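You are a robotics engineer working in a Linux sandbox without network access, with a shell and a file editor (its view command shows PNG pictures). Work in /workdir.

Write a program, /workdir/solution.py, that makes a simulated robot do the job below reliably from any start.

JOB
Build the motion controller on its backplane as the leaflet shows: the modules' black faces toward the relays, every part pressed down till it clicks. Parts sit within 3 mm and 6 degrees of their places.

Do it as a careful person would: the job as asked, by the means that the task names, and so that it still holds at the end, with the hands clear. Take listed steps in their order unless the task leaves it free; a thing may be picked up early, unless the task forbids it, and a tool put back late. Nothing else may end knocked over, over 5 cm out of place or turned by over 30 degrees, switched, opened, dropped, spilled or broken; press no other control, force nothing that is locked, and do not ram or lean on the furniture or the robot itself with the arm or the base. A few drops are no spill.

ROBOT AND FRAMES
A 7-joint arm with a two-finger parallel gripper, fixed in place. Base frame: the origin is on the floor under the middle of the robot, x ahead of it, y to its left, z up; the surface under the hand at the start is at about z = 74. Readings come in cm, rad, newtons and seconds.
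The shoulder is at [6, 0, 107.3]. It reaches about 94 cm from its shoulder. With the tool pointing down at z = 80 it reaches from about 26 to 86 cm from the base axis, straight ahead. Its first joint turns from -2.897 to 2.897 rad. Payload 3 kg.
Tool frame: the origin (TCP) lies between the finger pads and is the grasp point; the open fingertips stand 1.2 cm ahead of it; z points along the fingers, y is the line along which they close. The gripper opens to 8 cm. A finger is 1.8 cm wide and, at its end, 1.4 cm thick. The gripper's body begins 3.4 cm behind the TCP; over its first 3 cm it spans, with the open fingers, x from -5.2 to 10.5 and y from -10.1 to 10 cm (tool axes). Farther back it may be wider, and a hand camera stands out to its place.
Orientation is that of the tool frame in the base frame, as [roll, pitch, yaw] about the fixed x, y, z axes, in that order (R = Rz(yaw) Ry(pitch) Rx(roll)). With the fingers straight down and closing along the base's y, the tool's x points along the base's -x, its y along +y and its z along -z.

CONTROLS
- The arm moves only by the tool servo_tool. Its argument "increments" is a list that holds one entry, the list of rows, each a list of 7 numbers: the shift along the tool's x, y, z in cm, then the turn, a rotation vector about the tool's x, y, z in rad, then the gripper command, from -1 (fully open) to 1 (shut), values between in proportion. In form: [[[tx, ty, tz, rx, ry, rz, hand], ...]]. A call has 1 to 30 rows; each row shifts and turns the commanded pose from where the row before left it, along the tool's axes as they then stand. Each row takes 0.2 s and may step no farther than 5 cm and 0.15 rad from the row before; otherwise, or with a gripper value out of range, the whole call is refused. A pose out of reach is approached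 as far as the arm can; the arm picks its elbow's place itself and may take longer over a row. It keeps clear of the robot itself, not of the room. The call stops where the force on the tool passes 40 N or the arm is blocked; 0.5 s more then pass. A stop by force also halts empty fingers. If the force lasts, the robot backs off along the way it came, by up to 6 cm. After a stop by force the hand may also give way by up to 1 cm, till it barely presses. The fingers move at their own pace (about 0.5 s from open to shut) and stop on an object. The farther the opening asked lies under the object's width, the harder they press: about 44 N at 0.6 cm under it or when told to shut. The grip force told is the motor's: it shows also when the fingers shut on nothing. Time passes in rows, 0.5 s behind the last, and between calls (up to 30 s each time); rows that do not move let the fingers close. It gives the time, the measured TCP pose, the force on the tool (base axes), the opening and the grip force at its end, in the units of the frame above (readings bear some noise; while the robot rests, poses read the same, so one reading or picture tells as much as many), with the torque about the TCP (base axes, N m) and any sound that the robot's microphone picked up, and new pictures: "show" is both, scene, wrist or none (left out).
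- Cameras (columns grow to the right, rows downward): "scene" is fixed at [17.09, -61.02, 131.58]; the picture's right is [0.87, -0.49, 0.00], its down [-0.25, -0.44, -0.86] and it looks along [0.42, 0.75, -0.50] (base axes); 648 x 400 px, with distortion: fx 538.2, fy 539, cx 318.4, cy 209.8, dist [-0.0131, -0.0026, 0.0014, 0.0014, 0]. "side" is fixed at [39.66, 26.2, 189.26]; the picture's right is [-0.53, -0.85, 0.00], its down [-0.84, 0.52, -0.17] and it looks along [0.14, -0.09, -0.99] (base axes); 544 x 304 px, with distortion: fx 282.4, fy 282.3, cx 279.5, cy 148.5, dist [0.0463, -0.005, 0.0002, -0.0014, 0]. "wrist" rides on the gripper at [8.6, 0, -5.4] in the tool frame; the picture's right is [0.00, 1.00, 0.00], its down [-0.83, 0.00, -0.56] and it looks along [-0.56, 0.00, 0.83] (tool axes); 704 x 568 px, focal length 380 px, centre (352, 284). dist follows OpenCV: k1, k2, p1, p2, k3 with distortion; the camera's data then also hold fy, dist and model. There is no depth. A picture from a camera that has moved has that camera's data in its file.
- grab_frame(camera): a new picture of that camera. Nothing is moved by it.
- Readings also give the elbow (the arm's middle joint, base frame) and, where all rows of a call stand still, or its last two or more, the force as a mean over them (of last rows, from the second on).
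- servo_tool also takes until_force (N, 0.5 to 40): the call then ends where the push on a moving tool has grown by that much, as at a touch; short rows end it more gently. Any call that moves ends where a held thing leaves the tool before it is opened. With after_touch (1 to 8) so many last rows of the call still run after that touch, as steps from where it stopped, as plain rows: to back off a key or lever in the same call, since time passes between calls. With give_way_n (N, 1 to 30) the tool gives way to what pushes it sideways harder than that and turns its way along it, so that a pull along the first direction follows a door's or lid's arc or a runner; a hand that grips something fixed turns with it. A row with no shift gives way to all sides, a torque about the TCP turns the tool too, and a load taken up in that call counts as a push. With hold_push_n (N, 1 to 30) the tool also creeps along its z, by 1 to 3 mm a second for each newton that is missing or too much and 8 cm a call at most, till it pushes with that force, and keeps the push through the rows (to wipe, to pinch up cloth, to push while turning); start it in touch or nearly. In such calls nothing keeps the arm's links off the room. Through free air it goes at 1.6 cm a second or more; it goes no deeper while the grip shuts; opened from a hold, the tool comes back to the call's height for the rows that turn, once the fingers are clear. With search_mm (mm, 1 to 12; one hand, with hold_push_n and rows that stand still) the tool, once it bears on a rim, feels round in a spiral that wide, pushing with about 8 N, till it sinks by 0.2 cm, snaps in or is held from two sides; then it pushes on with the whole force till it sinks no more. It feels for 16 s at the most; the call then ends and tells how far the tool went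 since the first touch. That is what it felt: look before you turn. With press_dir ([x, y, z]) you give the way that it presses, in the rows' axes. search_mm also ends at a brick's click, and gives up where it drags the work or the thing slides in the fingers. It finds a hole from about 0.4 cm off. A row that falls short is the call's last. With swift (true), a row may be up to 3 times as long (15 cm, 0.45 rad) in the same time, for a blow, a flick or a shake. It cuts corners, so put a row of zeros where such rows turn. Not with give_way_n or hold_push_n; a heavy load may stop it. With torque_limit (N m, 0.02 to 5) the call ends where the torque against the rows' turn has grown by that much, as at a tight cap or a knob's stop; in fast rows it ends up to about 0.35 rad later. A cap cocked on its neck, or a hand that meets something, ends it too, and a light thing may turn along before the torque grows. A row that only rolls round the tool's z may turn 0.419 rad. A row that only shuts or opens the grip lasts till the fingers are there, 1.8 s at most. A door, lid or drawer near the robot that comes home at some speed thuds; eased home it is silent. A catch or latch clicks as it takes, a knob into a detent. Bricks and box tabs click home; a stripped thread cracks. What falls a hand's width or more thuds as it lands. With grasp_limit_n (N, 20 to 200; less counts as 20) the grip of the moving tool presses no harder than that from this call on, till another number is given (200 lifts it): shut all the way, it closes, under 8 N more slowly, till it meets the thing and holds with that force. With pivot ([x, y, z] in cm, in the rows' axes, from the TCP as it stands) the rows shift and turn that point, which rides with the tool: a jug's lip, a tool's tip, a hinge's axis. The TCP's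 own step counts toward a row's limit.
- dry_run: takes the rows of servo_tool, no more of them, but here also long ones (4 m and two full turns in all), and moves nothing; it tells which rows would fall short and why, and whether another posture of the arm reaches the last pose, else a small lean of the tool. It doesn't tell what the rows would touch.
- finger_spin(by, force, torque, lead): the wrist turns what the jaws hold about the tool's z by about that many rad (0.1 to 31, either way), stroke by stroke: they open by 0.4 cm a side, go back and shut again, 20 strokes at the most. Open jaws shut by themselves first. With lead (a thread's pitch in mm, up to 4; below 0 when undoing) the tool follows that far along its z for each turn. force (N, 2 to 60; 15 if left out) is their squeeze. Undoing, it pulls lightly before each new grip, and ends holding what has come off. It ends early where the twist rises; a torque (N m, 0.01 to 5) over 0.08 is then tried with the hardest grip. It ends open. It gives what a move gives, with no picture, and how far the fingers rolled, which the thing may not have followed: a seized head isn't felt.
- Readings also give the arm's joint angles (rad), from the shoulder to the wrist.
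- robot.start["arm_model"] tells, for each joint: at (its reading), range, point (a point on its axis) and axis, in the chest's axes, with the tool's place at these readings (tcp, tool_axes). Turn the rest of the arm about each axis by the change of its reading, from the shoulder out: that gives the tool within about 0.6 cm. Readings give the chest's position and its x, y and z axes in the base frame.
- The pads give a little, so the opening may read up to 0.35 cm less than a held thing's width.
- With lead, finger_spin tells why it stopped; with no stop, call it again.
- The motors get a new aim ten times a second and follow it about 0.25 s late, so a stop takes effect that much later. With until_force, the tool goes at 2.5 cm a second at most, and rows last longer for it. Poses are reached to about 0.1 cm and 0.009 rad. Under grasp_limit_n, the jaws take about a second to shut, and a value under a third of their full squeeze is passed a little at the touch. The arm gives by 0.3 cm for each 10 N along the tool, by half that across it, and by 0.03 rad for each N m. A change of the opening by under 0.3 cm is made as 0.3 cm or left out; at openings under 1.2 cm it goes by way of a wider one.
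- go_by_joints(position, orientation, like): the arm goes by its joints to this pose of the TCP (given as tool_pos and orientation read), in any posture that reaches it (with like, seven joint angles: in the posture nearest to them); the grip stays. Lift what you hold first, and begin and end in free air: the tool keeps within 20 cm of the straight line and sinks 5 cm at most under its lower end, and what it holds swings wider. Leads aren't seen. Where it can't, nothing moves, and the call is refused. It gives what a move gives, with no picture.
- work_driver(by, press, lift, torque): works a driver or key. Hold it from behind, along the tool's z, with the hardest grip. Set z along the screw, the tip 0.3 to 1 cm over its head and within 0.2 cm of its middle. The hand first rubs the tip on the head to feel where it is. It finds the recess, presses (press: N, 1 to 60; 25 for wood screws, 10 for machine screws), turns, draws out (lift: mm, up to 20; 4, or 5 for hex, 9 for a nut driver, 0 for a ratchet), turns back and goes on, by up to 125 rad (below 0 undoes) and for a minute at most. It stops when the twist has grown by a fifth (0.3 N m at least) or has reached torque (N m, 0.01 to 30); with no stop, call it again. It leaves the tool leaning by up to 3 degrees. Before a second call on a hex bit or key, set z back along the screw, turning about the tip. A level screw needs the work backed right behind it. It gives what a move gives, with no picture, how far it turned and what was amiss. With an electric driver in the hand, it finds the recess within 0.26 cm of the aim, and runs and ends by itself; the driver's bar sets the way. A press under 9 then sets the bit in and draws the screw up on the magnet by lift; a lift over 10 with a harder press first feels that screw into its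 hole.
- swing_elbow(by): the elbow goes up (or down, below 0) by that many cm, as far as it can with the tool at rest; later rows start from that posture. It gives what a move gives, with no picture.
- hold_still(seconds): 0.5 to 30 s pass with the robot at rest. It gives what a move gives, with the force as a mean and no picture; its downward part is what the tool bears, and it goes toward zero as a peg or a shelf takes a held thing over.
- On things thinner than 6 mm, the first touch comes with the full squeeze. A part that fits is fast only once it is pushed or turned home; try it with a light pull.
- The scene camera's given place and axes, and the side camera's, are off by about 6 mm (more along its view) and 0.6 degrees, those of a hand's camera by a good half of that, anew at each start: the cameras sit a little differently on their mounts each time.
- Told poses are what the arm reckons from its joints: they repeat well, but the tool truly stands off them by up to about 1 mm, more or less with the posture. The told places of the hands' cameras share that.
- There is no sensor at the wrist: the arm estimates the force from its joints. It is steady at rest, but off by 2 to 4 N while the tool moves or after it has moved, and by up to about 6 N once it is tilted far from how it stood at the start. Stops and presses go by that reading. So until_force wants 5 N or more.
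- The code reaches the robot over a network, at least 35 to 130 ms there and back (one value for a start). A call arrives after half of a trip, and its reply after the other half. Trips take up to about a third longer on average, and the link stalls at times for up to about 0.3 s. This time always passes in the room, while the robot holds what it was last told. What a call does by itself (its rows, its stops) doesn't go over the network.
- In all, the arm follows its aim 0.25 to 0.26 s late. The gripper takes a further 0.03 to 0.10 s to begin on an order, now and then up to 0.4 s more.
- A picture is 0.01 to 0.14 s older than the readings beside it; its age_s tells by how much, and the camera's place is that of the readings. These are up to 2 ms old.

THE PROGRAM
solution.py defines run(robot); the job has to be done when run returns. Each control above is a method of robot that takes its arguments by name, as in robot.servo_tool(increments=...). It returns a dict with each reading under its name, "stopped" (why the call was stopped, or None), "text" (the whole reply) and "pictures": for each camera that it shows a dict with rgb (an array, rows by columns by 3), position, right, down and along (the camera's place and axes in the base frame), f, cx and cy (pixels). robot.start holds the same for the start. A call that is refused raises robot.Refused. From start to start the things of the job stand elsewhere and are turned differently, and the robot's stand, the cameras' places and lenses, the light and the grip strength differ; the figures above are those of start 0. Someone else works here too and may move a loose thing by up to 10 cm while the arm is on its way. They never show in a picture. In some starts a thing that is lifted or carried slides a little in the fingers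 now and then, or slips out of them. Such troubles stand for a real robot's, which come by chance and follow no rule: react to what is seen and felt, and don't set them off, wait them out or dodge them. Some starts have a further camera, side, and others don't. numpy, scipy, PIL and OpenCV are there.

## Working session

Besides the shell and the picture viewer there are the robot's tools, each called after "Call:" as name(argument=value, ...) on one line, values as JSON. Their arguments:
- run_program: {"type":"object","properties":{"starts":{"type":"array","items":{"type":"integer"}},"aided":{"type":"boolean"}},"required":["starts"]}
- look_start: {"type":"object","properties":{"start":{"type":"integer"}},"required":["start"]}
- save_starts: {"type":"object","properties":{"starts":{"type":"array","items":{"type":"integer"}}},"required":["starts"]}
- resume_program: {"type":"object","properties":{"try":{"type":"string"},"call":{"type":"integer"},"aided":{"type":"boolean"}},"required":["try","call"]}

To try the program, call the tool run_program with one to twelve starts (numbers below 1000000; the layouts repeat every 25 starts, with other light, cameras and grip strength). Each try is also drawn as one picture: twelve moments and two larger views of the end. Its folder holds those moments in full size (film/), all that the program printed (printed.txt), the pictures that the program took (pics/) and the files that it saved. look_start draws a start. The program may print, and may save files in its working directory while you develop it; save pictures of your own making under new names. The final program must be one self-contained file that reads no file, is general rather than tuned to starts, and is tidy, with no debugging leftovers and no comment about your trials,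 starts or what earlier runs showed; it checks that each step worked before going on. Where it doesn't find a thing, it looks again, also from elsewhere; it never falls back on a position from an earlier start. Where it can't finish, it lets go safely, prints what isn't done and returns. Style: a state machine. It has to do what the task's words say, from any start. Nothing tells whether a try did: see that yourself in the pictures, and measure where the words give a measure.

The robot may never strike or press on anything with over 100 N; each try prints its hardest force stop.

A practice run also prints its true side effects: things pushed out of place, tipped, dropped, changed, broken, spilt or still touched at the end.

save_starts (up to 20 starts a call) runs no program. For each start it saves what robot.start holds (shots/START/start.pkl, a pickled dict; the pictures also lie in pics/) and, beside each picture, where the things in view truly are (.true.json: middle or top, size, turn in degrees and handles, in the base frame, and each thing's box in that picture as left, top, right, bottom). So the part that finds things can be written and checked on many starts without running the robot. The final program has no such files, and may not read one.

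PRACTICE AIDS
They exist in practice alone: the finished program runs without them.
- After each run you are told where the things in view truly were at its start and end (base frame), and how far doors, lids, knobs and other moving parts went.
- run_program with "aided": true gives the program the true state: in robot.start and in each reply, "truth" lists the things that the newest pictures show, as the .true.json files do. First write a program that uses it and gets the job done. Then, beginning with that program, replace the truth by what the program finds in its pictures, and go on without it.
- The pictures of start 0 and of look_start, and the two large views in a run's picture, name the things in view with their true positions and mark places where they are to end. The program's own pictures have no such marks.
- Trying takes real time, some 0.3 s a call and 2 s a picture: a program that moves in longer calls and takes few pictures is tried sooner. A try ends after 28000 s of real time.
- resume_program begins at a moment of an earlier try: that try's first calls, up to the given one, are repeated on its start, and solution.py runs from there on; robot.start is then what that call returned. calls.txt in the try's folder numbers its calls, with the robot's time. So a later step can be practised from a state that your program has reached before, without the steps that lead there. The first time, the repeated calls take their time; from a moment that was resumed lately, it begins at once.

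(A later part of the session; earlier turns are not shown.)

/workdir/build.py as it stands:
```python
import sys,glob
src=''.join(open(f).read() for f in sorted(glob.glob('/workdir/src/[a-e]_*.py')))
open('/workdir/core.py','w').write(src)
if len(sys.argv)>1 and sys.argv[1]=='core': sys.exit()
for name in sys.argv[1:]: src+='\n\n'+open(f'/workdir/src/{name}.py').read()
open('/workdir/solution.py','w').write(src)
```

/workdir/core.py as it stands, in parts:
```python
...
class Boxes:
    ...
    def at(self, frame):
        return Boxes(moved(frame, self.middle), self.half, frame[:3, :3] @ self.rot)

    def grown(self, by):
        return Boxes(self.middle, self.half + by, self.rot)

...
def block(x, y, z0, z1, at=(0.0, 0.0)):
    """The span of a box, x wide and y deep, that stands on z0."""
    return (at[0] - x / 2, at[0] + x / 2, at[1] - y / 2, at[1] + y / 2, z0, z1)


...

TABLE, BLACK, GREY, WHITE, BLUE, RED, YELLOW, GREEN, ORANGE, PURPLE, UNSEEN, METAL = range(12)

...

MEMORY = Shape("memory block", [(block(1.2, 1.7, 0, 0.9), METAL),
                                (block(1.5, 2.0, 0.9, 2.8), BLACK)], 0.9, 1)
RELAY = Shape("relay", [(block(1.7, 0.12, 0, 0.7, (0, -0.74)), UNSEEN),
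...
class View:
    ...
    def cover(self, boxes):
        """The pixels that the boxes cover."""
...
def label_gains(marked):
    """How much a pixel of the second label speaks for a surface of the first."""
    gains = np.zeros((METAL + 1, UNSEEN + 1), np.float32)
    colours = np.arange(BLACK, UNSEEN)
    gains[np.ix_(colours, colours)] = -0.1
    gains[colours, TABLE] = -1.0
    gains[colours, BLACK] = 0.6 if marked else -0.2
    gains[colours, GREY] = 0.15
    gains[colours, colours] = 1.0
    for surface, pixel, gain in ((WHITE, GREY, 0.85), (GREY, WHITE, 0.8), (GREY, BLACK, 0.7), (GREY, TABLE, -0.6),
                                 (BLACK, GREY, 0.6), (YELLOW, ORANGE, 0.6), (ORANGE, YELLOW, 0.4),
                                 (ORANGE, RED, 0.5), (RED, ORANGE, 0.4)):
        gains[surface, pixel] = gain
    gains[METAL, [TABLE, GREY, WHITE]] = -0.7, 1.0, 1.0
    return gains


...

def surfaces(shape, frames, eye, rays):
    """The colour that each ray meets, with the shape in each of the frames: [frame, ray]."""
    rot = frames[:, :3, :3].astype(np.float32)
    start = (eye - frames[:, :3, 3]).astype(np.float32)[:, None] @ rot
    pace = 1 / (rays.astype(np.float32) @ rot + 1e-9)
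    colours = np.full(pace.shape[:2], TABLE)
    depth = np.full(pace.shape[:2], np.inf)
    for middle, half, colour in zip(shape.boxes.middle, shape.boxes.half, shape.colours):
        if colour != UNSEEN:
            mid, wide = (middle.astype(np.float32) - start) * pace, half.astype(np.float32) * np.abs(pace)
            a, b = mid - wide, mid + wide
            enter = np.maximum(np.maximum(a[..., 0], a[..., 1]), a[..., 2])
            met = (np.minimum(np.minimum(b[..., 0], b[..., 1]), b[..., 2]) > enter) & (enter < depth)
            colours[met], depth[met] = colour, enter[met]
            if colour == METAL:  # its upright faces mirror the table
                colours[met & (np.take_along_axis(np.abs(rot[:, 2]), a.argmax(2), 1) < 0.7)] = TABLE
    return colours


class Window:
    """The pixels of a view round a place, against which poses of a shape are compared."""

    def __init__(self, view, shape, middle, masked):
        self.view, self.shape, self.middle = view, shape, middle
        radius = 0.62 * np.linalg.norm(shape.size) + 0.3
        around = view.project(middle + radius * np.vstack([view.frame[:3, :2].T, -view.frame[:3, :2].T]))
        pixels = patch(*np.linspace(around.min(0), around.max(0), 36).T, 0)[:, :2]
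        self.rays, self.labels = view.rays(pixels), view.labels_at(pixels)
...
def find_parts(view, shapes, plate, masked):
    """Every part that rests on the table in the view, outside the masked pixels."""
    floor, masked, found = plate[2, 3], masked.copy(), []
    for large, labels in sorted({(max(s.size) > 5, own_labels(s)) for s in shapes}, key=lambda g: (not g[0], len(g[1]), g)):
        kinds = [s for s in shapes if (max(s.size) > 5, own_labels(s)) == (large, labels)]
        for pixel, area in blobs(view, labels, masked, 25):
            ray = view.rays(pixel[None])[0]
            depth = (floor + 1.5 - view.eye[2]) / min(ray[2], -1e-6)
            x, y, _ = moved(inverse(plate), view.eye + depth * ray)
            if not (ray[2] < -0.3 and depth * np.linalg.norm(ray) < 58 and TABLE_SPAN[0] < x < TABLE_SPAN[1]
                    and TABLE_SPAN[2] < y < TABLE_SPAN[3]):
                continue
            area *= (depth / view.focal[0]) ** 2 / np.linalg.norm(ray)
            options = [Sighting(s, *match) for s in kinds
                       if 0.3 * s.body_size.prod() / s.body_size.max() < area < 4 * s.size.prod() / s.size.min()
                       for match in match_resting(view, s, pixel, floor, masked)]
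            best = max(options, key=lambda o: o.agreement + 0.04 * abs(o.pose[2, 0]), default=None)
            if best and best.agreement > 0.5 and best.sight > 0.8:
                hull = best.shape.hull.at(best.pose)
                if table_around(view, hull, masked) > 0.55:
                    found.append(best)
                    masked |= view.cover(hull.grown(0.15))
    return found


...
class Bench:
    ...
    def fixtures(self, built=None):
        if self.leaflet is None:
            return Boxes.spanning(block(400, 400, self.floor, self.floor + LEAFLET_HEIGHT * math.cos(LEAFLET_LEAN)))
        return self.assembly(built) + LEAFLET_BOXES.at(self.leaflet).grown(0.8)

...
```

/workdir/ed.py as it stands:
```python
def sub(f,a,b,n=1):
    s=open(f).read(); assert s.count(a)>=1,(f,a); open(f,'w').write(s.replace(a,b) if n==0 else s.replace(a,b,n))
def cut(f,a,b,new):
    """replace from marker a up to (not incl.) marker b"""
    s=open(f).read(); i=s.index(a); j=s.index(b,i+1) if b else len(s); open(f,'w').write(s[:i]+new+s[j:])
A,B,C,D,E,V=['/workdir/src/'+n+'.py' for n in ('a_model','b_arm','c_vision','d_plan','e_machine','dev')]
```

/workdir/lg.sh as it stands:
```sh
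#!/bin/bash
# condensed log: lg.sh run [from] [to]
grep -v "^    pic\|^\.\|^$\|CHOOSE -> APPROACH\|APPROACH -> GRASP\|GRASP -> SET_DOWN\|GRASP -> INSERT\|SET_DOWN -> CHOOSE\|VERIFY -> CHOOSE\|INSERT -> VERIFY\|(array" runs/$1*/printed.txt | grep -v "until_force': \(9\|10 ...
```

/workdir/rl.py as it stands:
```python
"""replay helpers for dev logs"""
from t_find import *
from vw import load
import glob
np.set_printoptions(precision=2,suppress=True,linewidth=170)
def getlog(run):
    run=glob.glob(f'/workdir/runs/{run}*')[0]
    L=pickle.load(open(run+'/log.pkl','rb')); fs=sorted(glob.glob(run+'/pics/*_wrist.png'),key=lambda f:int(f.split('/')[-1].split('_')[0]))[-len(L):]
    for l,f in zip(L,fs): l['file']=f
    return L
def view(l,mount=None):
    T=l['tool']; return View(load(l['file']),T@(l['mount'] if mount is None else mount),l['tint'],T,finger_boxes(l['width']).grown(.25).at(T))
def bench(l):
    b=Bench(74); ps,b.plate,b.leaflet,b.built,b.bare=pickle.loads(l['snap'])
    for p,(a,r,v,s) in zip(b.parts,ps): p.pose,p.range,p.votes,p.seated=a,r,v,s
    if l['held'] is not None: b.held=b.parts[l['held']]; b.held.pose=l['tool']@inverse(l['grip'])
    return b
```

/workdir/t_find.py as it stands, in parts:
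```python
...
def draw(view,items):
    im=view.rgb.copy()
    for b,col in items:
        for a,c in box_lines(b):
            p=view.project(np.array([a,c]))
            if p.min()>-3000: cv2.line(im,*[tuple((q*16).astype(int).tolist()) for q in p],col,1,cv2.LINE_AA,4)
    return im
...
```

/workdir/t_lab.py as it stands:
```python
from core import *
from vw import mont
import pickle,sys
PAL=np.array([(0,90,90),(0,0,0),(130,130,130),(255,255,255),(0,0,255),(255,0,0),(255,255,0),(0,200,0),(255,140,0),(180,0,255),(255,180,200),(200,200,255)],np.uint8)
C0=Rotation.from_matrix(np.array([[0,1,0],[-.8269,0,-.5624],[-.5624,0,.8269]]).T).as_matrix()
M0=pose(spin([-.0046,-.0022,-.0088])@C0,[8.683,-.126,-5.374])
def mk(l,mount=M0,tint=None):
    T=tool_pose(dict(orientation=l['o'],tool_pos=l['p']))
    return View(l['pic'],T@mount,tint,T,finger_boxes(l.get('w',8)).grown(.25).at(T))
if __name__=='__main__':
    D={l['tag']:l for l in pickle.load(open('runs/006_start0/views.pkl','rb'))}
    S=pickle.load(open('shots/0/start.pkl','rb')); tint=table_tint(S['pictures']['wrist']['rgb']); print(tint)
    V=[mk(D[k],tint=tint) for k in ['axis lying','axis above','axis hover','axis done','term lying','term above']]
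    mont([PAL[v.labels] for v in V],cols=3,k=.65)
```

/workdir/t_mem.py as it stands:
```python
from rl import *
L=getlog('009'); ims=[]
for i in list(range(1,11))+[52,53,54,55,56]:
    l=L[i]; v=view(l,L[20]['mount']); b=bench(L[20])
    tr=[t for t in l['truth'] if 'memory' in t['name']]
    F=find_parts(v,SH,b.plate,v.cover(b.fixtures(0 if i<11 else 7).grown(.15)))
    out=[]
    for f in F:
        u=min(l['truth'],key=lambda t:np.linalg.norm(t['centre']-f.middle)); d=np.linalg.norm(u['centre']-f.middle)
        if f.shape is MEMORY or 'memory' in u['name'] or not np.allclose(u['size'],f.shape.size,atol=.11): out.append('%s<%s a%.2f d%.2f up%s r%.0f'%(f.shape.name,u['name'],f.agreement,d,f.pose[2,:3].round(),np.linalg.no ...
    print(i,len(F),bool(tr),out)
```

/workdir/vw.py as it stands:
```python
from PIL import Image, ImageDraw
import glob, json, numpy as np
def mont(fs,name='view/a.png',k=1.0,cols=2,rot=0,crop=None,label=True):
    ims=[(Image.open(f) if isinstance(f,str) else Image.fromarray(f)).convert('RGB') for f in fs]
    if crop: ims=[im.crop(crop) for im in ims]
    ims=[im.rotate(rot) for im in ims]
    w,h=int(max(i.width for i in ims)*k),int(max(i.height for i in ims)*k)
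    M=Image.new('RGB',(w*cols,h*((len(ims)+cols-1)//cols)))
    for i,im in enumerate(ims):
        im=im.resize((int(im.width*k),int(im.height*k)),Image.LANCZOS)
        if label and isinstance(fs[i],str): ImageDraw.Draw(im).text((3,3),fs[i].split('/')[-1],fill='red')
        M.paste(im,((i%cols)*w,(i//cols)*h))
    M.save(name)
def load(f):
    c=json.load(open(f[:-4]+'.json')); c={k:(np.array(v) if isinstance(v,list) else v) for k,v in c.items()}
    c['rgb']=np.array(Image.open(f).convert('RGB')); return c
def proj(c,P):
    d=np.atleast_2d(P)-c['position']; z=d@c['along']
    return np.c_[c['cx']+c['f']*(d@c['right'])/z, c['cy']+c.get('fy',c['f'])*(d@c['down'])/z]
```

View /workdir/view/a.png

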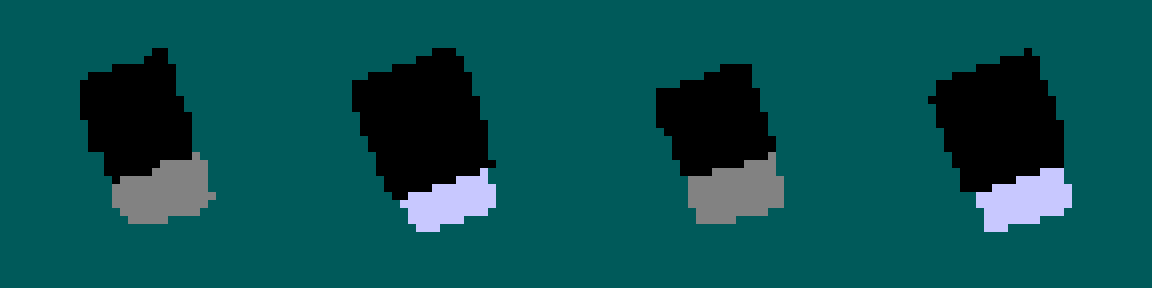

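```bash
cd /workdir && python3 - <<'EOF'
from ed import *
cut(C,"def surfaces(","class Window",'''def surfaces(shape, frames, eye, rays):
    """The colour that each ray meets, with the shape in each of the frames: [frame, ray].

    Upright faces of metal mirror the table, and black ones glare where they face the camera.
    """
    rot = frames[:, :3, :3].astype(np.float32)
    start = (eye - frames[:, :3, 3]).astype(np.float32)[:, None] @ rot
    pace = 1 / ((rays / np.linalg.norm(rays, axis=1, keepdims=True)).astype(np.float32) @ rot + 1e-9)
    colours = np.full(pace.shape[:2], TABLE)
    depth = np.full(pace.shape[:2], np.inf)
    for middle, half, colour in zip(shape.boxes.middle, shape.boxes.half, shape.colours):
        if colour == UNSEEN:
            continue
        mid, wide = (middle.astype(np.float32) - start) * pace, half.astype(np.float32) * np.abs(pace)
        a, b = mid - wide, mid + wide
        enter = np.maximum(np.maximum(a[..., 0], a[..., 1]), a[..., 2])
        met = (np.minimum(np.minimum(b[..., 0], b[..., 1]), b[..., 2]) > enter) & (enter < depth)
        colours[met], depth[met] = colour, enter[met]
        if colour == METAL:
            colours[met & (np.take_along_axis(np.abs(rot[:, 2]), a.argmax(2), 1) < 0.7)] = TABLE
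        elif colour == BLACK:
            colours[met & (np.take_along_axis(np.abs(pace), a.argmax(2)[..., None], 2)[..., 0] < 1.04)] = GLARE
    return colours


''')
sub(A,"UNSEEN, METAL = range(12)","UNSEEN, METAL, GLARE = range(13)")
sub(C,"np.zeros((METAL + 1,","np.zeros((GLARE + 1,")
sub(C,"= -0.7, 1.0, 1.0\n","= -0.7, 1.0, 1.0\n    gains[GLARE, [TABLE, BLACK, GREY]] = -1.0, 1.0, 0.9\n")
sub(C,"(BLACK, GREY, 0.6)","(BLACK, GREY, 0.25)")
sub(A,"(block(1.5, 2.0, 0.9, 2.8), BLACK)","(block(1.42, 1.92, 0.95, 2.76), BLACK)")
sub(A,"(block(1.2, 1.7, 0, 0.9), METAL)","(block(1.2, 1.7, 0, 0.95), METAL)")
EOF
sed -i 's/(200,200,255)\]/(200,200,255),(60,60,60)]/' t_lab.py; python3 build.py dev && python3 t_mem.py
```

```text
1 5 True []
2 6 True ['memory block<memory block a0.70 d0.04 up[1. 0. 0.] r42']
3 8 True ['memory block<memory block a0.72 d0.07 up[1. 0. 0.] r36']
4 6 True ['fuse carrier<safety module a0.69 d10.72 up[1. 0. 0.] r40']
5 5 True ['fuse carrier<safety module a0.81 d10.67 up[1. 0. 0.] r34']
6 6 True ['fuse carrier<safety module a0.67 d10.73 up[1. 0. 0.] r38', 'memory block<output module a0.60 d27.76 up[1. 0. 0.] r58']
7 2 True []
8 3 True []
9 3 True []
10 3 True []
52 1 True ['memory block<memory block a0.85 d0.07 up[1. 0. 0.] r16']
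53 1 True ['memory block<memory block a0.69 d0.11 up[1. 0. 0.] r31']
54 1 True ['memory block<memory block a0.81 d0.09 up[1. 0. 0.] r15']
55 1 True ['memory block<memory block a0.87 d0.07 up[1. 0. 0.] r16']
56 2 True ['fuse carrier<axis module a0.71 d21.78 up[1. 0. 0.] r34', 'memory block<memory block a0.75 d0.11 up[0. 0. 1.] r15']
```

```bash
cd /workdir && cat > t_mem4.py <<'EOF'
from rl import *
L=getlog('009'); l=L[6]; v=view(l,L[20]['mount']); b=bench(L[20])
F=find_parts(v,SH,b.plate,v.cover(b.fixtures(0).grown(.15)))
print([(f.shape.name,f.middle) for f in F])
mont([draw(v,[(f.shape.boxes.at(f.pose),(255,0,255)) for f in F]),PAL[v.labels]])
EOF
python3 t_mem4.py
```

```text
[('safety module', array([ 55.82, -41.81,  75.2 ])), ('red terminal block', array([ 74.84, -44.7 ,  74.7 ])), ('yellow terminal block', array([ 71.07, -28.96,  74.7 ])), ('fuse carrier', array([ 72.91, -36.55,  74.7 ])), ('fuse carrier', array([ 54.09, -52.38,  74.7 ])), ('memory block', array([ 21.78, -55.39,  74.71]))]
```

View /workdir/view/a.png

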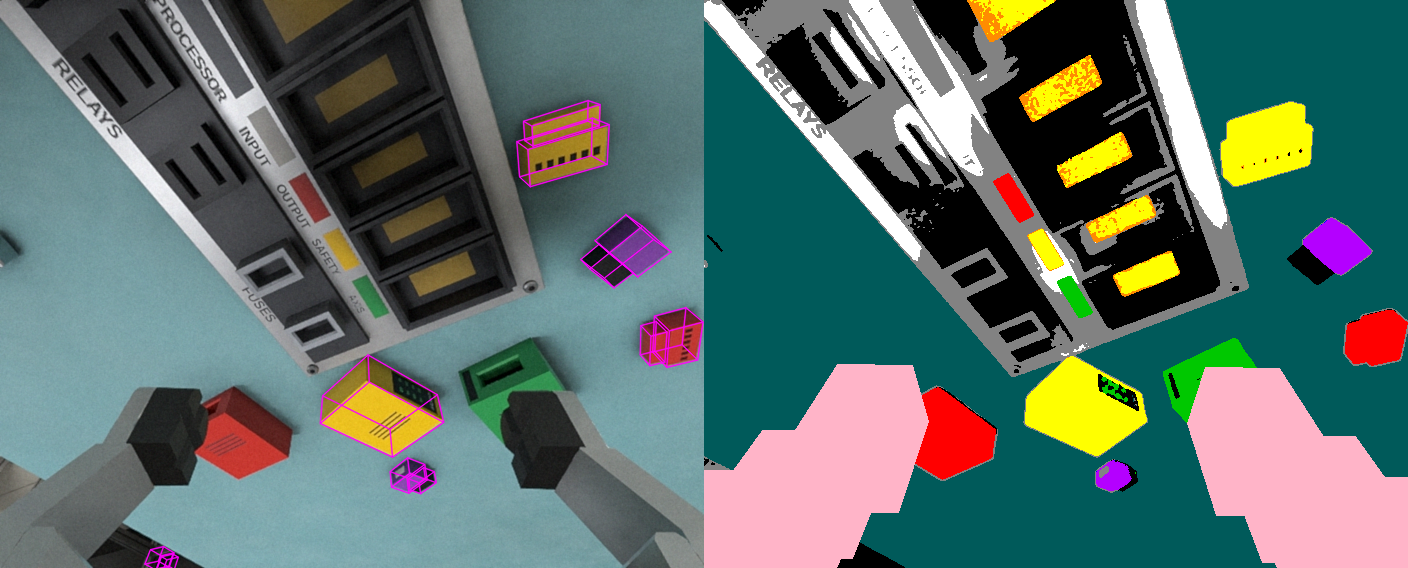

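```bash
cd /workdir && python3 - <<'EOF'
from ed import *
sub(C,"best.sight > 0.8:","best.sight > (0.8 if large else 0.95):")
EOF
python3 build.py dev && python3 t_mem.py | sed -n 6p
```

```text
6 5 True ['fuse carrier<safety module a0.67 d10.73 up[1. 0. 0.] r38']
```

Call:
run_program(starts=[25,26,27,28,29,32], aided=true)

```text
start 25: the program ran to its end; ended at 1361 s after 704 calls; force stops 0; side effects: none; picture: runs/010_start25/film.png
truly, at the start (base frame, cm): supply module middle [75.8, 12.0, 75.9], turned -67.0 degrees; processor module middle [74.7, 27.9, 76.2], turned 178.0 degrees; input module middle [56.0, 63.3, 75.2], turned 141.0 degrees; output module middle [58.7, -12.4, 75.2], turned -130.0 degrees; safety module middle [77.3, -10.7, 75.2], turned -124.0 degrees; axis module middle [49.0, -5.8, 75.5], turned -107.0 degrees; terminal block middle [61.1, 51.3, 74.7], turned -95.0 degrees; memory block middle [82.5, 43.3, 74.7], turned -25.0 degrees; terminal block middle [58.1, 35.9, 74.7], turned -172.0 degrees; terminal block middle [72.5, -23.9, 74.7], turned -102.0 degrees; terminal block middle [47.8, -16.3, 74.7], turned 62.0 degrees; terminal block middle [46.2, 6.9, 74.7], turned -174.0 degrees; plug-in relay middle [46.7, 34.9, 75.1], turned 42.0 degrees; plug-in relay middle [38.7, 18.9, 75.1], turned -19.0 degrees; plug-in relay middle [66.1, 36.8, 75.1], turned 50.0 degrees; fuse carrier middle [44.9, 28.1, 74.7], turned 139.0 degrees
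truly, at the end (base frame, cm): supply module middle [63.7, 26.8, 78.2], turned -90.0 degrees; processor module middle [63.7, 21.7, 78.2], turned -90.0 degrees; input module middle [63.7, 17.3, 78.2], turned -90.0 degrees; output module middle [63.7, 13.9, 78.2], turned -91.0 degrees; safety module middle [63.7, 10.5, 78.2], turned -90.0 degrees; axis module middle [63.7, 6.8, 78.2], turned -90.0 degrees; terminal block middle [63.7, 26.8, 82.0], turned -90.0 degrees; memory block middle [63.7, 21.7, 82.0], turned -90.0 degrees; terminal block middle [63.7, 17.3, 82.0], turned -91.0 degrees; terminal block middle [63.7, 13.9, 82.0], turned -90.0 degrees; terminal block middle [63.7, 10.5, 82.0], turned -89.0 degrees; terminal block middle [63.7, 6.8, 82.0], turned -90.0 degrees; plug-in relay middle [55.7, 27.0, 77.0], turned -90.0 degrees; plug-in relay middle [55.7, 22.4, 77.0], turned -91.0 degrees; plug-in relay middle [55.7, 17.8, 77.0], turned -89.0 degrees; fuse carrier middle [55.7, 11.8, 76.4], turned -90.0 degrees
............................................................................................................................................................................................................................................................................................................................................................................................................................................................................................................................................................................................................................................................................................................................................................................................................................................................................................................................................................................................................................................................................................................................................................................................................................................................................................................................................................................................................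.............................................................................................................................................................................................................................................................................................................................................................................................................................................................................................................................................................................................................................................................................................................................................................................................................................................................................................................................................................................................................................................................................................................................
RESULT built 16 not found: fuse carrier sim 1361 real 622

start 26: the program ran to its end; ended at 1270 s after 608 calls; force stops 0; side effects: none; picture: runs/010_start26/film.png
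truly, at the start (base frame, cm): supply module middle [36.5, -7.1, 75.9], turned 27.0 degrees; processor module middle [66.6, -3.1, 76.2], turned -154.0 degrees; input module middle [73.7, 12.1, 75.2], turned -92.0 degrees; output module middle [56.0, -45.2, 75.2], turned -174.0 degrees; safety module middle [71.6, -21.6, 75.2], turned 101.0 degrees; axis module middle [72.6, -58.5, 75.5], turned 46.0 degrees; terminal block middle [50.6, 21.8, 74.7], turned 66.0 degrees; memory block middle [58.1, 9.6, 74.7], turned -30.0 degrees; terminal block middle [58.3, 16.3, 74.7], turned -15.0 degrees; terminal block middle [30.9, -29.4, 74.7], turned 163.0 degrees; terminal block middle [41.5, -24.2, 74.7], turned -67.0 degrees; terminal block middle [55.1, -55.0, 74.7], turned -45.0 degrees; plug-in relay middle [44.7, 13.8, 75.1], turned -13.0 degrees; plug-in relay middle [49.0, -3.4, 75.1], turned -92.0 degrees; plug-in relay middle [57.8, -1.7, 75.1], turned 35.0 degrees; fuse carrier middle [65.6, -47.8, 74.7], turned -53.0 degrees
truly, at the end (base frame, cm): supply module middle [58.7, -13.2, 78.2], turned -90.0 degrees; processor module middle [58.7, -18.3, 78.2], turned -90.0 degrees; input module middle [58.7, -22.7, 78.2], turned -90.0 degrees; output module middle [58.7, -26.1, 78.2], turned -90.0 degrees; safety module middle [58.7, -29.5, 78.2], turned -90.0 degrees; axis module middle [58.7, -33.2, 78.2], turned -90.0 degrees; terminal block middle [58.7, -13.2, 82.0], turned -90.0 degrees; memory block middle [58.7, -18.3, 82.0], turned -90.0 degrees; terminal block middle [58.7, -22.7, 82.0], turned -90.0 degrees; terminal block middle [58.7, -26.1, 82.0], turned -89.0 degrees; terminal block middle [58.7, -29.5, 82.0], turned -89.0 degrees; terminal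 block middle [58.7, -33.2, 82.0], turned -91.0 degrees; plug-in relay middle [50.7, -13.0, 77.0], turned -90.0 degrees; plug-in relay middle [50.7, -22.2, 77.0], turned -89.0 degrees; plug-in relay middle [50.7, -17.6, 77.0], turned -90.0 degrees; fuse carrier middle [50.7, -32.8, 76.4], turned -90.0 degrees
.........................................................................................................................................................................................................................................................................................................................................................................................................................................................................................................................................................................................................................................................................................................................................................................................................................................................................................................................................................................................................................................................................................................................................................................................................................................................................................................................................................................................................................................................................................................................................................................................................................................................................................................................................................................................................................................................................................................................................................................................................................................................................................................................................................................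.......................................................................................................................................................................................................................................................................................................................................................................................
RESULT built 17  sim 1270 real 562

start 27: the program ran to its end; ended at 168 s after 104 calls; force stops 0; side effects: none; picture: runs/010_start27/film.png
truly, at the start (base frame, cm): supply module middle [70.4, 0.8, 75.9], turned 165.0 degrees; processor module middle [49.9, 42.4, 76.2], turned 81.0 degrees; input module middle [56.2, 52.4, 75.2], turned 41.0 degrees; output module middle [62.8, -14.1, 75.2], turned -13.0 degrees; safety module middle [34.3, 8.6, 75.2], turned 153.0 degrees; axis module middle [35.3, -4.6, 75.5], turned -151.0 degrees; terminal block middle [72.0, 18.9, 74.7], turned -167.0 degrees; memory block middle [63.8, 51.6, 74.7], turned -39.0 degrees; terminal block middle [43.1, 13.8, 74.7], turned -158.0 degrees; terminal block middle [44.3, 22.7, 74.7], turned 151.0 degrees; terminal block middle [58.2, -5.9, 74.7], turned 36.0 degrees; terminal block middle [37.0, -19.3, 74.7], turned 126.0 degrees; plug-in relay middle [31.5, 24.5, 75.1], turned 162.0 degrees; plug-in relay middle [67.0, 29.5, 75.1], turned -97.0 degrees; plug-in relay middle [59.0, 31.9, 75.1], turned -164.0 degrees; fuse carrier middle [43.7, -3.7, 74.7], turned 161.0 degrees
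truly, at the end (base frame, cm): supply module middle [70.4, 0.8, 75.9], turned 165.0 degrees; processor module middle [49.9, 42.4, 76.2], turned 81.0 degrees; input module middle [56.2, 52.4, 75.2], turned 41.0 degrees; output module middle [62.8, -14.1, 75.2], turned -13.0 degrees; safety module middle [34.3, 8.6, 75.2], turned 153.0 degrees; axis module middle [35.3, -4.6, 75.5], turned -151.0 degrees; terminal block middle [72.0, 18.9, 74.7], turned -167.0 degrees; memory block middle [63.8, 51.6, 74.7], turned -39.0 degrees; terminal block middle [43.1, 13.8, 74.7], turned -158.0 degrees; terminal block middle [44.3, 22.7, 74.7], turned 151.0 degrees; terminal block middle [58.2, -5.9, 74.7], turned 36.0 degrees; terminal block middle [37.0, -19.3, 74.7], turned 126.0 degrees; plug-in relay middle [31.5, 24.5, 75.1], turned 162.0 degrees; plug-in relay middle [67.0, 29.5, 75.1], turned -97.0 degrees; plug-in relay middle [59.0, 31.9, 75.1], turned -164.0 degrees; fuse carrier middle [43.7, -3.7, 74.7], turned 161.0 degrees
.........................................................................................................................................................................................................................................................................................................................................................................................................................................................................................................................................................................................................................................................................................................................................................................................................................................................................................................................................................................................................................................................................................................................................................................................................................................................................................................................................................................................................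...........................................................................................................................................................................................................................................................................................................................................................................................................................................................................................................................................................................................................................................................................................................................................................................................................................................................................................................................................................................................................................................................................................................................
RESULT built 0 the supply module did not go in sim 168 real 81

start 28: the program ran to its end; ended at 503 s after 273 calls; force stops 0; side effects: ctl supply plug is still touched; picture: runs/010_start28/film.png
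truly, at the start (base frame, cm): supply module middle [67.8, 41.0, 75.9], turned -80.0 degrees; processor module middle [49.0, 47.0, 76.2], turned 90.0 degrees; input module middle [28.3, 31.4, 75.2], turned 28.0 degrees; output module middle [68.7, -15.6, 75.2], turned -172.0 degrees; safety module middle [34.6, 8.0, 75.2], turned 175.0 degrees; axis module middle [48.9, -13.1, 75.5], turned 174.0 degrees; terminal block middle [38.8, 18.2, 74.7], turned -5.0 degrees; memory block middle [66.3, 22.0, 74.7], turned -86.0 degrees; terminal block middle [42.5, 51.6, 74.7], turned 171.0 degrees; terminal block middle [74.3, -2.8, 74.7], turned -17.0 degrees; terminal block middle [64.1, 2.6, 74.7], turned -100.0 degrees; terminal block middle [61.2, -6.2, 74.7], turned -53.0 degrees; plug-in relay middle [37.7, 39.0, 75.1], turned -41.0 degrees; plug-in relay middle [40.5, 65.5, 75.1], turned -126.0 degrees; plug-in relay middle [59.4, 53.8, 75.1], turned 23.0 degrees; fuse carrier middle [81.5, 3.2, 74.7], turned -171.0 degrees
truly, at the end (base frame, cm): supply module middle [58.7, 31.8, 78.2], turned -90.0 degrees; processor module middle [58.7, 26.7, 78.2], turned -90.0 degrees; input module middle [58.7, 22.3, 78.2], turned -90.0 degrees; output module middle [58.7, 18.9, 78.2], turned -90.0 degrees; safety module middle [58.7, 15.5, 78.2], turned -90.0 degrees; axis module middle [58.7, 11.8, 78.2], turned -90.0 degrees; terminal block middle [42.1, 34.0, 85.0], turned -80.0 degrees; memory block middle [66.3, 22.0, 74.7], turned -86.0 degrees; terminal block middle [42.5, 51.6, 74.7], turned 171.0 degrees; terminal block middle [74.3, -2.8, 74.7], turned -17.0 degrees; terminal block middle [64.1, 2.6, 74.7], turned -100.0 degrees; terminal block middle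 [61.2, -6.2, 74.7], turned -53.0 degrees; plug-in relay middle [37.7, 39.0, 75.1], turned -41.0 degrees; plug-in relay middle [40.5, 65.5, 75.1], turned -126.0 degrees; plug-in relay middle [59.4, 53.8, 75.1], turned 23.0 degrees; fuse carrier middle [81.5, 3.2, 74.7], turned -171.0 degrees
...........................................................................................................................................................................................................................................................................................................................................................................................................................................................................................................................................................................................................................................................................................................................................................................................................................................................................................................................................................................................................................................................................................................................................................................................................................................................................................................................................................................................................................................................................................................................................................................................................................................................................................................................................................................................................................................................................................................................................................................................................................................................................................................................................................................................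.............................................................................................................................................................................................................................................................................................................................
RESULT built 6 found no place for the blue terminal block sim 503 real 268

start 29: the program ran to its end; ended at 200 s after 92 calls; force stops 0; side effects: none; picture: runs/010_start29/film.png
truly, at the start (base frame, cm): supply module middle [38.1, 72.6, 75.9], turned 173.0 degrees; processor module middle [61.3, 59.9, 76.2], turned -141.0 degrees; input module middle [72.7, 58.3, 75.2], turned -2.0 degrees; output module middle [69.6, 19.9, 75.2], turned 78.0 degrees; safety module middle [65.5, 3.3, 75.2], turned 17.0 degrees; axis module middle [55.6, -3.2, 75.5], turned 26.0 degrees; terminal block middle [43.3, 34.1, 74.7], turned -96.0 degrees; memory block middle [38.8, 61.8, 74.7], turned 24.0 degrees; terminal block middle [50.3, 68.3, 74.7], turned 103.0 degrees; terminal block middle [54.7, 6.1, 74.7], turned -100.0 degrees; terminal block middle [47.1, 8.0, 74.7], turned 111.0 degrees; terminal block middle [40.8, 24.0, 74.7], turned -137.0 degrees; plug-in relay middle [38.1, 40.2, 75.1], turned -171.0 degrees; plug-in relay middle [70.2, 40.8, 75.1], turned 65.0 degrees; plug-in relay middle [38.9, 52.8, 75.1], turned -61.0 degrees; fuse carrier middle [63.7, 12.3, 74.7], turned 159.0 degrees
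truly, at the end (base frame, cm): supply module middle [38.1, 72.6, 75.9], turned 173.0 degrees; processor module middle [61.3, 59.9, 76.2], turned -141.0 degrees; input module middle [72.7, 58.3, 75.2], turned -2.0 degrees; output module middle [69.6, 19.9, 75.2], turned 78.0 degrees; safety module middle [65.5, 3.3, 75.2], turned 17.0 degrees; axis module middle [55.6, -3.2, 75.5], turned 26.0 degrees; terminal block middle [43.3, 34.1, 74.7], turned -96.0 degrees; memory block middle [38.8, 61.8, 74.7], turned 24.0 degrees; terminal block middle [50.3, 68.3, 74.7], turned 103.0 degrees; terminal block middle [54.7, 6.1, 74.7], turned -100.0 degrees; terminal block middle [47.1, 8.0, 74.7], turned 111.0 degrees; terminal block middle [40.8, 24.0, 74.7], turned -137.0 degrees; plug-in relay middle [38.1, 40.2, 75.1], turned -171.0 degrees; plug-in relay middle [73.3, 26.4, 75.4], turned 8.0 degrees; plug-in relay middle [38.9, 52.8, 75.1], turned -61.0 degrees; fuse carrier middle [63.7, 12.3, 74.7], turned 159.0 degrees
................................................................................................................................................................................................................................................................................................................................................................................................................................................................................................................................................................................................................................................................................................................................................................................................................................................................................................................................................................................................................................................................................................................................................................................................................................................................................................................................................................................................................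..................................................................................................................................................................................................................................................................................................................................................................................................................................................................................................................................................................................................................................................................................................................................................................................................................................................................................................................................................................................................................................................................................................................................
RESULT built 0 not found: relay sim 200 real 112

start 32: the program ran to its end; ended at 1334 s after 651 calls; force stops 0; side effects: none; picture: runs/010_start32/film.png
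truly, at the start (base frame, cm): supply module middle [43.9, -4.5, 75.9], turned 18.0 degrees; processor module middle [78.6, 6.0, 76.2], turned 136.0 degrees; input module middle [79.5, 17.9, 75.2], turned -127.0 degrees; output module middle [44.5, -39.6, 75.2], turned -82.0 degrees; safety module middle [55.8, -41.8, 75.2], turned 115.0 degrees; axis module middle [65.0, -45.0, 75.5], turned -80.0 degrees; terminal block middle [49.2, 7.4, 74.7], turned -36.0 degrees; memory block middle [41.7, -20.3, 74.7], turned -10.0 degrees; terminal block middle [75.3, -6.4, 74.7], turned -11.0 degrees; terminal block middle [74.8, -44.8, 74.7], turned 172.0 degrees; terminal block middle [71.0, -29.1, 74.7], turned 79.0 degrees; terminal block middle [74.5, -19.5, 74.7], turned 28.0 degrees; plug-in relay middle [42.3, 13.7, 75.1], turned -145.0 degrees; plug-in relay middle [55.0, 3.4, 75.1], turned -64.0 degrees; plug-in relay middle [66.9, 8.0, 75.1], turned -59.0 degrees; fuse carrier middle [72.9, -36.7, 74.7], turned -153.0 degrees
truly, at the end (base frame, cm): supply module middle [63.7, -13.2, 78.2], turned -90.0 degrees; processor module middle [63.7, -18.3, 78.2], turned -90.0 degrees; input module middle [63.7, -22.7, 78.2], turned -90.0 degrees; output module middle [63.7, -26.1, 78.2], turned -90.0 degrees; safety module middle [63.7, -29.5, 78.2], turned -90.0 degrees; axis module middle [63.7, -33.2, 78.2], turned -90.0 degrees; terminal block middle [63.7, -13.2, 82.0], turned -90.0 degrees; memory block middle [63.7, -18.3, 82.0], turned 90.0 degrees; terminal block middle [63.7, -22.7, 82.0], turned -90.0 degrees; terminal block middle [63.7, -26.1, 82.0], turned -91.0 degrees; terminal block middle [63.7, -29.5, 82.0], turned -90.0 degrees; terminal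 block middle [63.7, -33.2, 82.0], turned -90.0 degrees; plug-in relay middle [55.7, -22.2, 77.0], turned -90.0 degrees; plug-in relay middle [55.7, -17.6, 77.1], turned -89.0 degrees; plug-in relay middle [55.7, -13.0, 77.0], turned -90.0 degrees; fuse carrier middle [55.7, -32.8, 76.4], turned -90.0 degrees
.........................................................................................................................................................................................................................................................................................................................................................................................................................................................................................................................................................................................................................................................................................................................................................................................................................................................................................................................................................................................................................................................................................................................................................................................................................................................................................................................................................................................................................................................................................................................................................................................................................................................................................................................................................................................................................................................................................................................................................................................................................................................................................................................................................................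.......................................................................................................................................................................................................................................................................................................................................................................................
RESULT built 17  sim 1334 real 615
```

```bash
cd /workdir; echo "== 25"; ./lg.sh 010_start25 | grep -v "held .* ok" | tail -22; echo "== 27"; ./lg.sh 010_start27 | head -24; echo "== 28"; ./lg.sh 010_start28 | tail -12; echo "== 29"; ./lg.sh 010_start29 | head -30; grep -h SLIP runs/010*/printed.txt
```

```text
== 25
 MOVE fuse carrier turn [44.6 32.98 74.72] [1. 0. 0.] tilt 51 skew 0 open 5.0 merit 0.61 -> [44.61 36.98 74.02]
 c603 u5 [44.7, 36.04, 76.86] F [0.4, 1.0, 1.8] w 2.53 STOP16
 MOVE fuse carrier SEAT [44.61 36.98 75.57] [0. 0. 1.] tilt 0 skew 0 open 3.8 merit 1.56 -> [55.77 11.76 74.82]
 c613 u7 [55.73, 11.81, 79.65] F [-3.2, 1.0, 1.2] w 1.31 
 c617 u7 [55.83, 11.74, 78.49] F [-1.2, 0.5, -0.5] w 1.31 STOP11
 c618 search3 [55.85, 11.72, 77.93] F [-1.0, 0.9, 1.4] w 1.31 snap [0.03, -0.05, -0.52] sank
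 MOVE fuse carrier shift [70.76 2.04 74.72] [1. 0. 0.] tilt -15 skew 0 open 5.0 merit 0.59 -> [63.76 -7.71 74.72]
 held down SLIP tool [22.21 2.78 -3.66] base [-8.83 20.76 -2.3 ] tilt 1 90
 c633 u5 [64.79, -9.36, 75.59] F [-0.6, -2.5, -0.4] w 2.53 STOP15
 MOVE fuse carrier turn [64.54 -9.05 74.72] [1. 0. 0.] tilt 51 skew 0 open 5.0 merit 0.61 -> [64.54 -9.05 74.02]
 held down SLIP tool [ 2.84 22.56 1.89] base [-8.81 20.81 -3.19] tilt 1 2
 c643 u5 [63.58, -9.45, 76.92] F [0.7, 0.8, 2.0] w 2.51 STOP15
 MOVE fuse carrier SEAT [64.54 -9.05 75.57] [0. 0. 1.] tilt 0 skew 0 open 3.8 merit 1.56 -> [55.76 7.16 74.82]
 c652 {} [55.78, 7.18, 82.98] F [-0.9, 0.3, 2.4] w 0.0 stopped in row 19: the held thing left the tool; the commanded pose is now the measured one
 FLY failed [55.78 7.18 82.98] [55.76 7.16 77.92]
[16] t=1264 c=652 INSERT -> RECOVER (0.0s)
[16] t=1266 c=654 RECOVER -> CHOOSE (0.0s)
[16] t=1266 c=654 CHOOSE -> SEARCH (0.0s)
[16] t=1361 c=704 SEARCH -> GIVE_UP (2.9s)
Not done: not found: fuse carrier
[16] t=1361 c=704 GIVE_UP -> DONE (0.0s)
RESULT built 16 not found: fuse carrier sim 1361 real 622
== 27
['stopped', 'text', 'taken', 'truth', 'pictures']
[0] t=3 c=2 FIND_PLATE -> SURVEY (1.7s)
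 FLY failed [52.28 12.11 86.33] [55.18 16.78 86.99]
 FLY failed [52.37 12.25 86.44] [55.96 14.61 91.46]
 FLY failed [52.39 12.52 86.32] [54.68 16.8 86.99]
 FLY failed [52.36 12.55 86.26] [66.33 18.61 83.83]
 FLY failed [52.49 12.58 86.14] [65.85 13.35 86.09]
 FLY failed [52.49 12.59 86.15] [66.5 13.49 91.09]
[0] t=45 c=24 SURVEY -> CHOOSE (8.6s)
plate [55.53 11.84 74.12] mount [ 8.65 0.02 -5.64] leaflet [-0.5 23.5]
 MOVE supply module shift [70.45 0.6 76.02] [1. 0. 0.] tilt 0 skew 0 open 6.4 merit 0.99 -> [ 55.69 -21.27 76.02]
 FLY failed [53.27 12.12 85.76] [70.36 0.63 81.27]
[0] t=55 c=25 APPROACH -> RECOVER (0.0s)
 FLY failed [53.41 11.98 86.39] [70.87 1.15 90.03]
 FLY failed [53.54 11.82 86.37] [69.78 0.04 94.82]
 FLY failed [53.85 11.7 86.27] [71.96 2.26 85.24]
[0] t=60 c=29 RECOVER -> CHOOSE (0.1s)
 MOVE supply module shift [70.45 0.6 76.02] [1. 0. 0.] tilt 0 skew 0 open 6.4 merit 0.99 -> [ 55.69 -21.27 76.02]
 FLY failed [54.58 11.29 85.84] [70.36 0.63 81.27]
[0] t=62 c=30 APPROACH -> RECOVER (0.0s)
 FLY failed [54.67 11.08 86.5 ] [70.35 1.29 90.03]
 FLY failed [54.8 11.03 86.5 ] [70.39 -0.27 94.82]
 FLY failed [54.92 10.96 86.5 ] [70.31 2.84 85.24]
[0] t=67 c=34 RECOVER -> CHOOSE (0.1s)
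== 28
[6] t=499 c=267 RECOVER -> SET_DOWN (0.1s)
 FLY failed [41.72 33.67 85.63] [47.49 42. 76.86]
 held down ok tool [0.14 0.03 0.03] base [-0. -0.14 -0.05] tilt 10 10
[6] t=500 c=269 SET_DOWN -> RECOVER (0.1s)
[6] t=501 c=270 RECOVER -> SET_DOWN (0.1s)
 FLY failed [41.85 33.93 85.91] [47.49 42. 76.86]
 held down ok tool [ 0.11 -0.04 0.03] base [ 0.06 -0.1 -0.03] tilt 10 10
[6] t=502 c=272 SET_DOWN -> RECOVER (0.1s)
[6] t=503 c=273 RECOVER -> GIVE_UP (0.1s)
Not done: found no place for the blue term
[6] t=503 c=273 GIVE_UP -> DONE (0.0s)
RESULT built 6 found no place for the blue term sim 503 real 268
== 29
['stopped', 'text', 'taken', 'truth', 'pictures']
[0] t=5 c=2 FIND_PLATE -> SURVEY (1.8s)
[0] t=47 c=23 SURVEY -> CHOOSE (9.7s)
plate [55.46 32.02 74.05] mount [ 8.63 -0.05 -5.81] leaflet [ 5. 20.5]
 processor module None
[0] t=47 c=23 CHOOSE -> SEARCH (0.0s)
[0] t=69 c=29 SEARCH -> CHOOSE (2.1s)
 MOVE relay shift [70.11 40.83 75.15] [1. 0. 0.] tilt 40 skew -12 open 4.6 merit 0.40 -> [ 66.47 -15.75 75.15]
[0] t=82 c=32 APPROACH -> CHOOSE (0.3s)
 MOVE relay shift [70.15 40.86 75.15] [1. 0. 0.] tilt 40 skew -12 open 6.0 merit 0.12 -> [ 66.47 -15.75 75.15]
 c40 {} [69.53, 40.09, 86.84] F [-0.8, 1.4, 2.1] w 0.0 stopped in row 7: the held thing left the tool; the commanded pose is now the measured one
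 FLY failed [69.53 40.09 86.84] [ 67. -14.84 75.82]
[0] t=92 c=40 SET_DOWN -> RECOVER (0.0s)
[0] t=94 c=42 RECOVER -> CHOOSE (0.0s)
[0] t=94 c=42 CHOOSE -> SEARCH (0.0s)
[0] t=200 c=92 SEARCH -> GIVE_UP (15.0s)
Not done: not found: relay
[0] t=200 c=92 GIVE_UP -> DONE (0.0s)
RESULT built 0 not found: relay sim 200 real 112
    held down SLIP tool [22.21  2.78 -3.66] base [-8.83 20.76 -2.3 ] tilt 1 90
    held down SLIP tool [ 2.84 22.56  1.89] base [-8.81 20.81 -3.19] tilt 1 2
    held down SLIP tool [-0.21  0.02 -0.22] base [0.14 0.15 0.22] tilt 90 90
    held down SLIP tool [-0.56  0.    0.25] base [0.45 0.38 0.18] tilt 1 1
    held down SLIP tool [ 13.36 -24.33  -4.25] base [26.29 -8.72 -4.6 ] tilt 90 2
    held seat SLIP tool [-15.12 -19.4    3.53] base [ 15.01 -19.53  -3.34] tilt 90 0
    held down SLIP tool [ -8.61 -22.25  12.6 ] base [24.43 10.39 -4.85] tilt 90 2
    held seat SLIP tool [-17.25  -8.42   3.33] base [17.22 -8.46 -3.38] tilt 90 0
```

```bash
cd /workdir && sed -n 10,22p runs/010_start27/calls.txt | cut -c1-260; grep -n -m12 -B1 -A1 "FLY failed" runs/010_start28/printed.txt | cut -c1-200 | head -30; grep -c "FLY failed" runs/010*/printed.txt; python3 - <<'EOF'
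from rl import *
for r in ('010_start27','010_start28'):
    L=getlog(r); print(r,len(L))
    for i,l in list(enumerate(L))[:9] if '27' in r else list(enumerate(L))[-14:-8]: print(i,l['state'],l['call'],l['tool'][:3,3],l['tool'][:3,2],l['tool'][:3,0])
EOF
```

```text
10 18.6 s grab_frame
11 21.8 s servo_tool
12 21.9 s grab_frame
13 26.4 s servo_tool
14 26.4 s grab_frame
15 30.5 s servo_tool
16 30.6 s grab_frame
17 36.5 s servo_tool
18 36.6 s grab_frame
19 38.9 s servo_tool
20 40.1 s servo_tool
21 41.3 s servo_tool
22 42.5 s servo_tool
217-[6] t=471 c=229 GRASP -> INSERT (0.0s)
218:    FLY failed [39.67 30.   77.86] [58.69 31.79 83.46]
219-[6] t=471 c=230 INSERT -> RECOVER (0.0s)
220-[6] t=472 c=231 RECOVER -> SET_DOWN (0.1s)
221:    FLY failed [39.51 29.79 80.01] [47.49 42.   76.86]
222-    pic 50 SET_DOWN
--
225-[6] t=474 c=234 RECOVER -> SET_DOWN (0.1s)
226:    FLY failed [39.88 30.41 80.58] [47.49 42.   76.86]
227-    pic 51 SET_DOWN
--
230-[6] t=476 c=237 RECOVER -> SET_DOWN (0.1s)
231:    FLY failed [40.2  30.96 81.12] [47.49 42.   76.86]
232-    pic 52 SET_DOWN
--
235-[6] t=479 c=240 RECOVER -> SET_DOWN (0.1s)
236:    FLY failed [40.55 31.48 81.69] [47.49 42.   76.86]
237-    pic 53 SET_DOWN
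--
240-[6] t=481 c=243 RECOVER -> SET_DOWN (0.1s)
241:    FLY failed [40.82 32.01 82.1 ] [47.49 42.   76.86]
242-    pic 54 SET_DOWN
--
245-[6] t=483 c=246 RECOVER -> SET_DOWN (0.1s)
246:    FLY failed [40.98 32.24 82.7 ] [47.49 42.   76.86]
247-    pic 55 SET_DOWN
--
250-[6] t=485 c=249 RECOVER -> SET_DOWN (0.1s)
251:    FLY failed [41.11 32.43 83.23] [47.49 42.   76.86]
252-    pic 56 SET_DOWN
runs/010_start25/printed.txt:4
runs/010_start26/printed.txt:0
runs/010_start27/printed.txt:70
runs/010_start28/printed.txt:15
runs/010_start29/printed.txt:1
runs/010_start32/printed.txt:3
010_start27 9
0 FIND_PLATE 2 [ 47.28   9.27 108.92] [-0. -0. -1.] [-0.97 -0.24  0.  ]
1 SURVEY 4 [ 60.11  38.93 101.41] [ 0.  0. -1.] [-0.81 -0.58 -0.  ]
2 SURVEY 6 [ 35.55  35.47 101.33] [-0. -0. -1.] [-0.65 -0.76  0.  ]
3 SURVEY 8 [ 37.07  11.58 102.4 ] [-0.24 -0.08 -0.97] [-0.91 -0.34  0.26]
4 SURVEY 10 [ 33.52 -14.35 101.44] [ 0.   -0.01 -1.  ] [-0.89  0.46 -0.  ]
5 SURVEY 12 [ 59.06 -17.58 101.26] [-0.01  0.   -1.  ] [-0.95  0.32  0.01]
6 SURVEY 14 [54.92  6.73 86.93] [ 0. -0. -1.] [-0.12  0.99 -0.  ]
7 SURVEY 16 [45.51  7.43 88.55] [ 0.65  0.28 -0.7 ] [0.65 0.28 0.71]
8 SURVEY 18 [51.74 11.16 86.56] [ 0.17  0.04 -0.99] [-0.96 -0.23 -0.17]
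010_start28 63
49 SET_DOWN 233 [39.51 29.79 80.01] [ 0.02  0.02 -1.  ] [ 0.14 -0.99 -0.01]
50 SET_DOWN 236 [39.88 30.41 80.58] [ 0.03  0.03 -1.  ] [ 0.13 -0.99 -0.02]
51 SET_DOWN 239 [40.2  30.96 81.12] [ 0.05  0.04 -1.  ] [ 0.14 -0.99 -0.03]
52 SET_DOWN 242 [40.55 31.48 81.69] [ 0.06  0.05 -1.  ] [ 0.14 -0.99 -0.04]
53 SET_DOWN 245 [40.82 32.01 82.1 ] [ 0.07  0.06 -1.  ] [ 0.14 -0.99 -0.05]
54 SET_DOWN 248 [40.98 32.24 82.7 ] [ 0.08  0.06 -0.99] [ 0.14 -0.99 -0.05]
```

View /workdir/runs/010_start27/film.png

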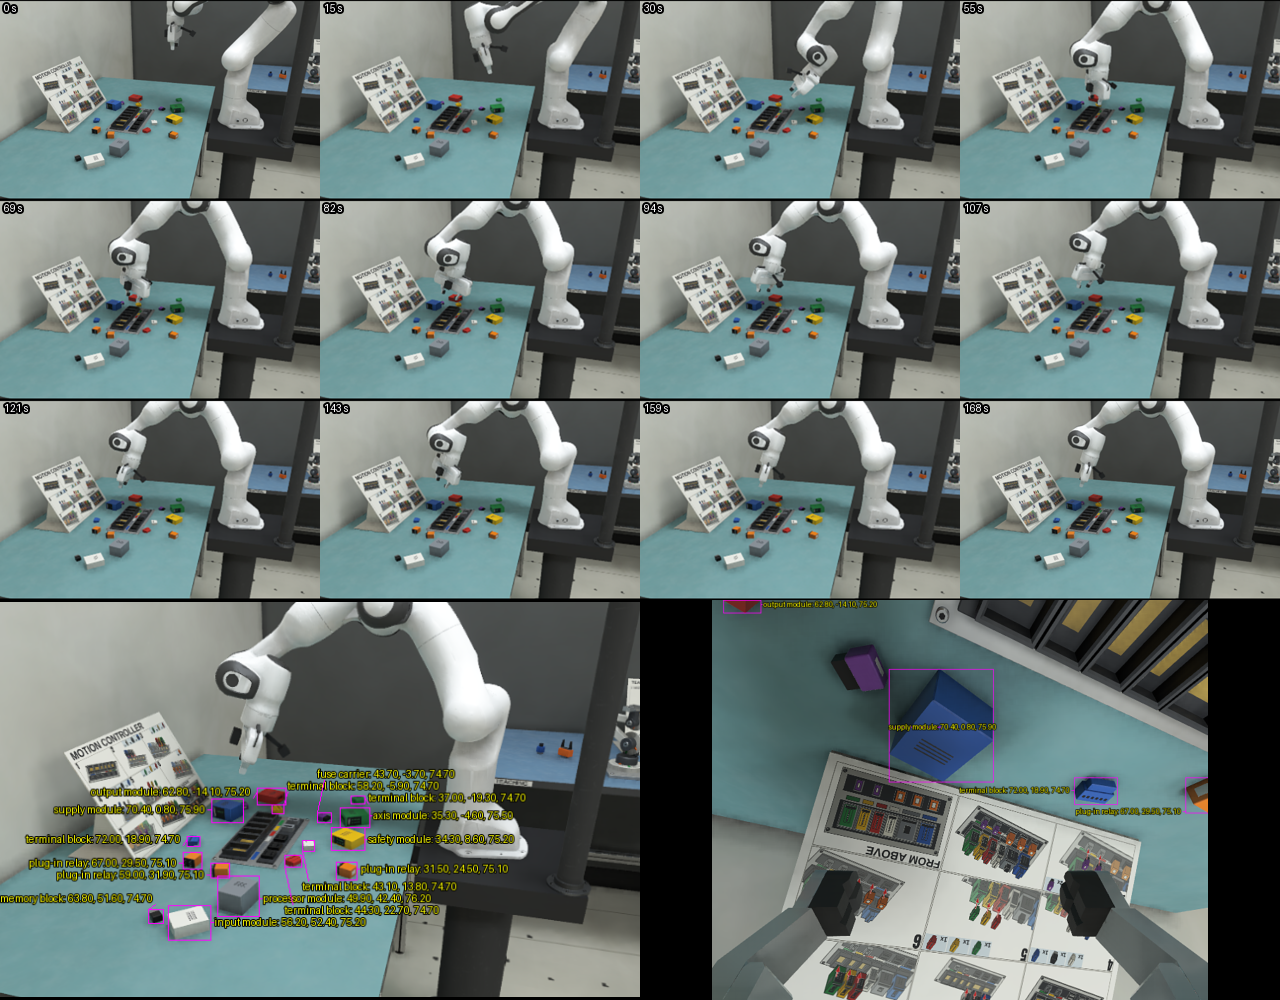

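```bash
cd /workdir && cat > solution.py <<'EOF'
def run(robot):
    s=robot.start
    print(s['text'][:900])
    r=robot.servo_tool(increments=[[[0,0,-1,0,0,0,-1]]*3],show='none'); print(r['text'][:900])
    print(s.get('arm_model',{}).get('range'))
EOF
```

```text
(no output)
```

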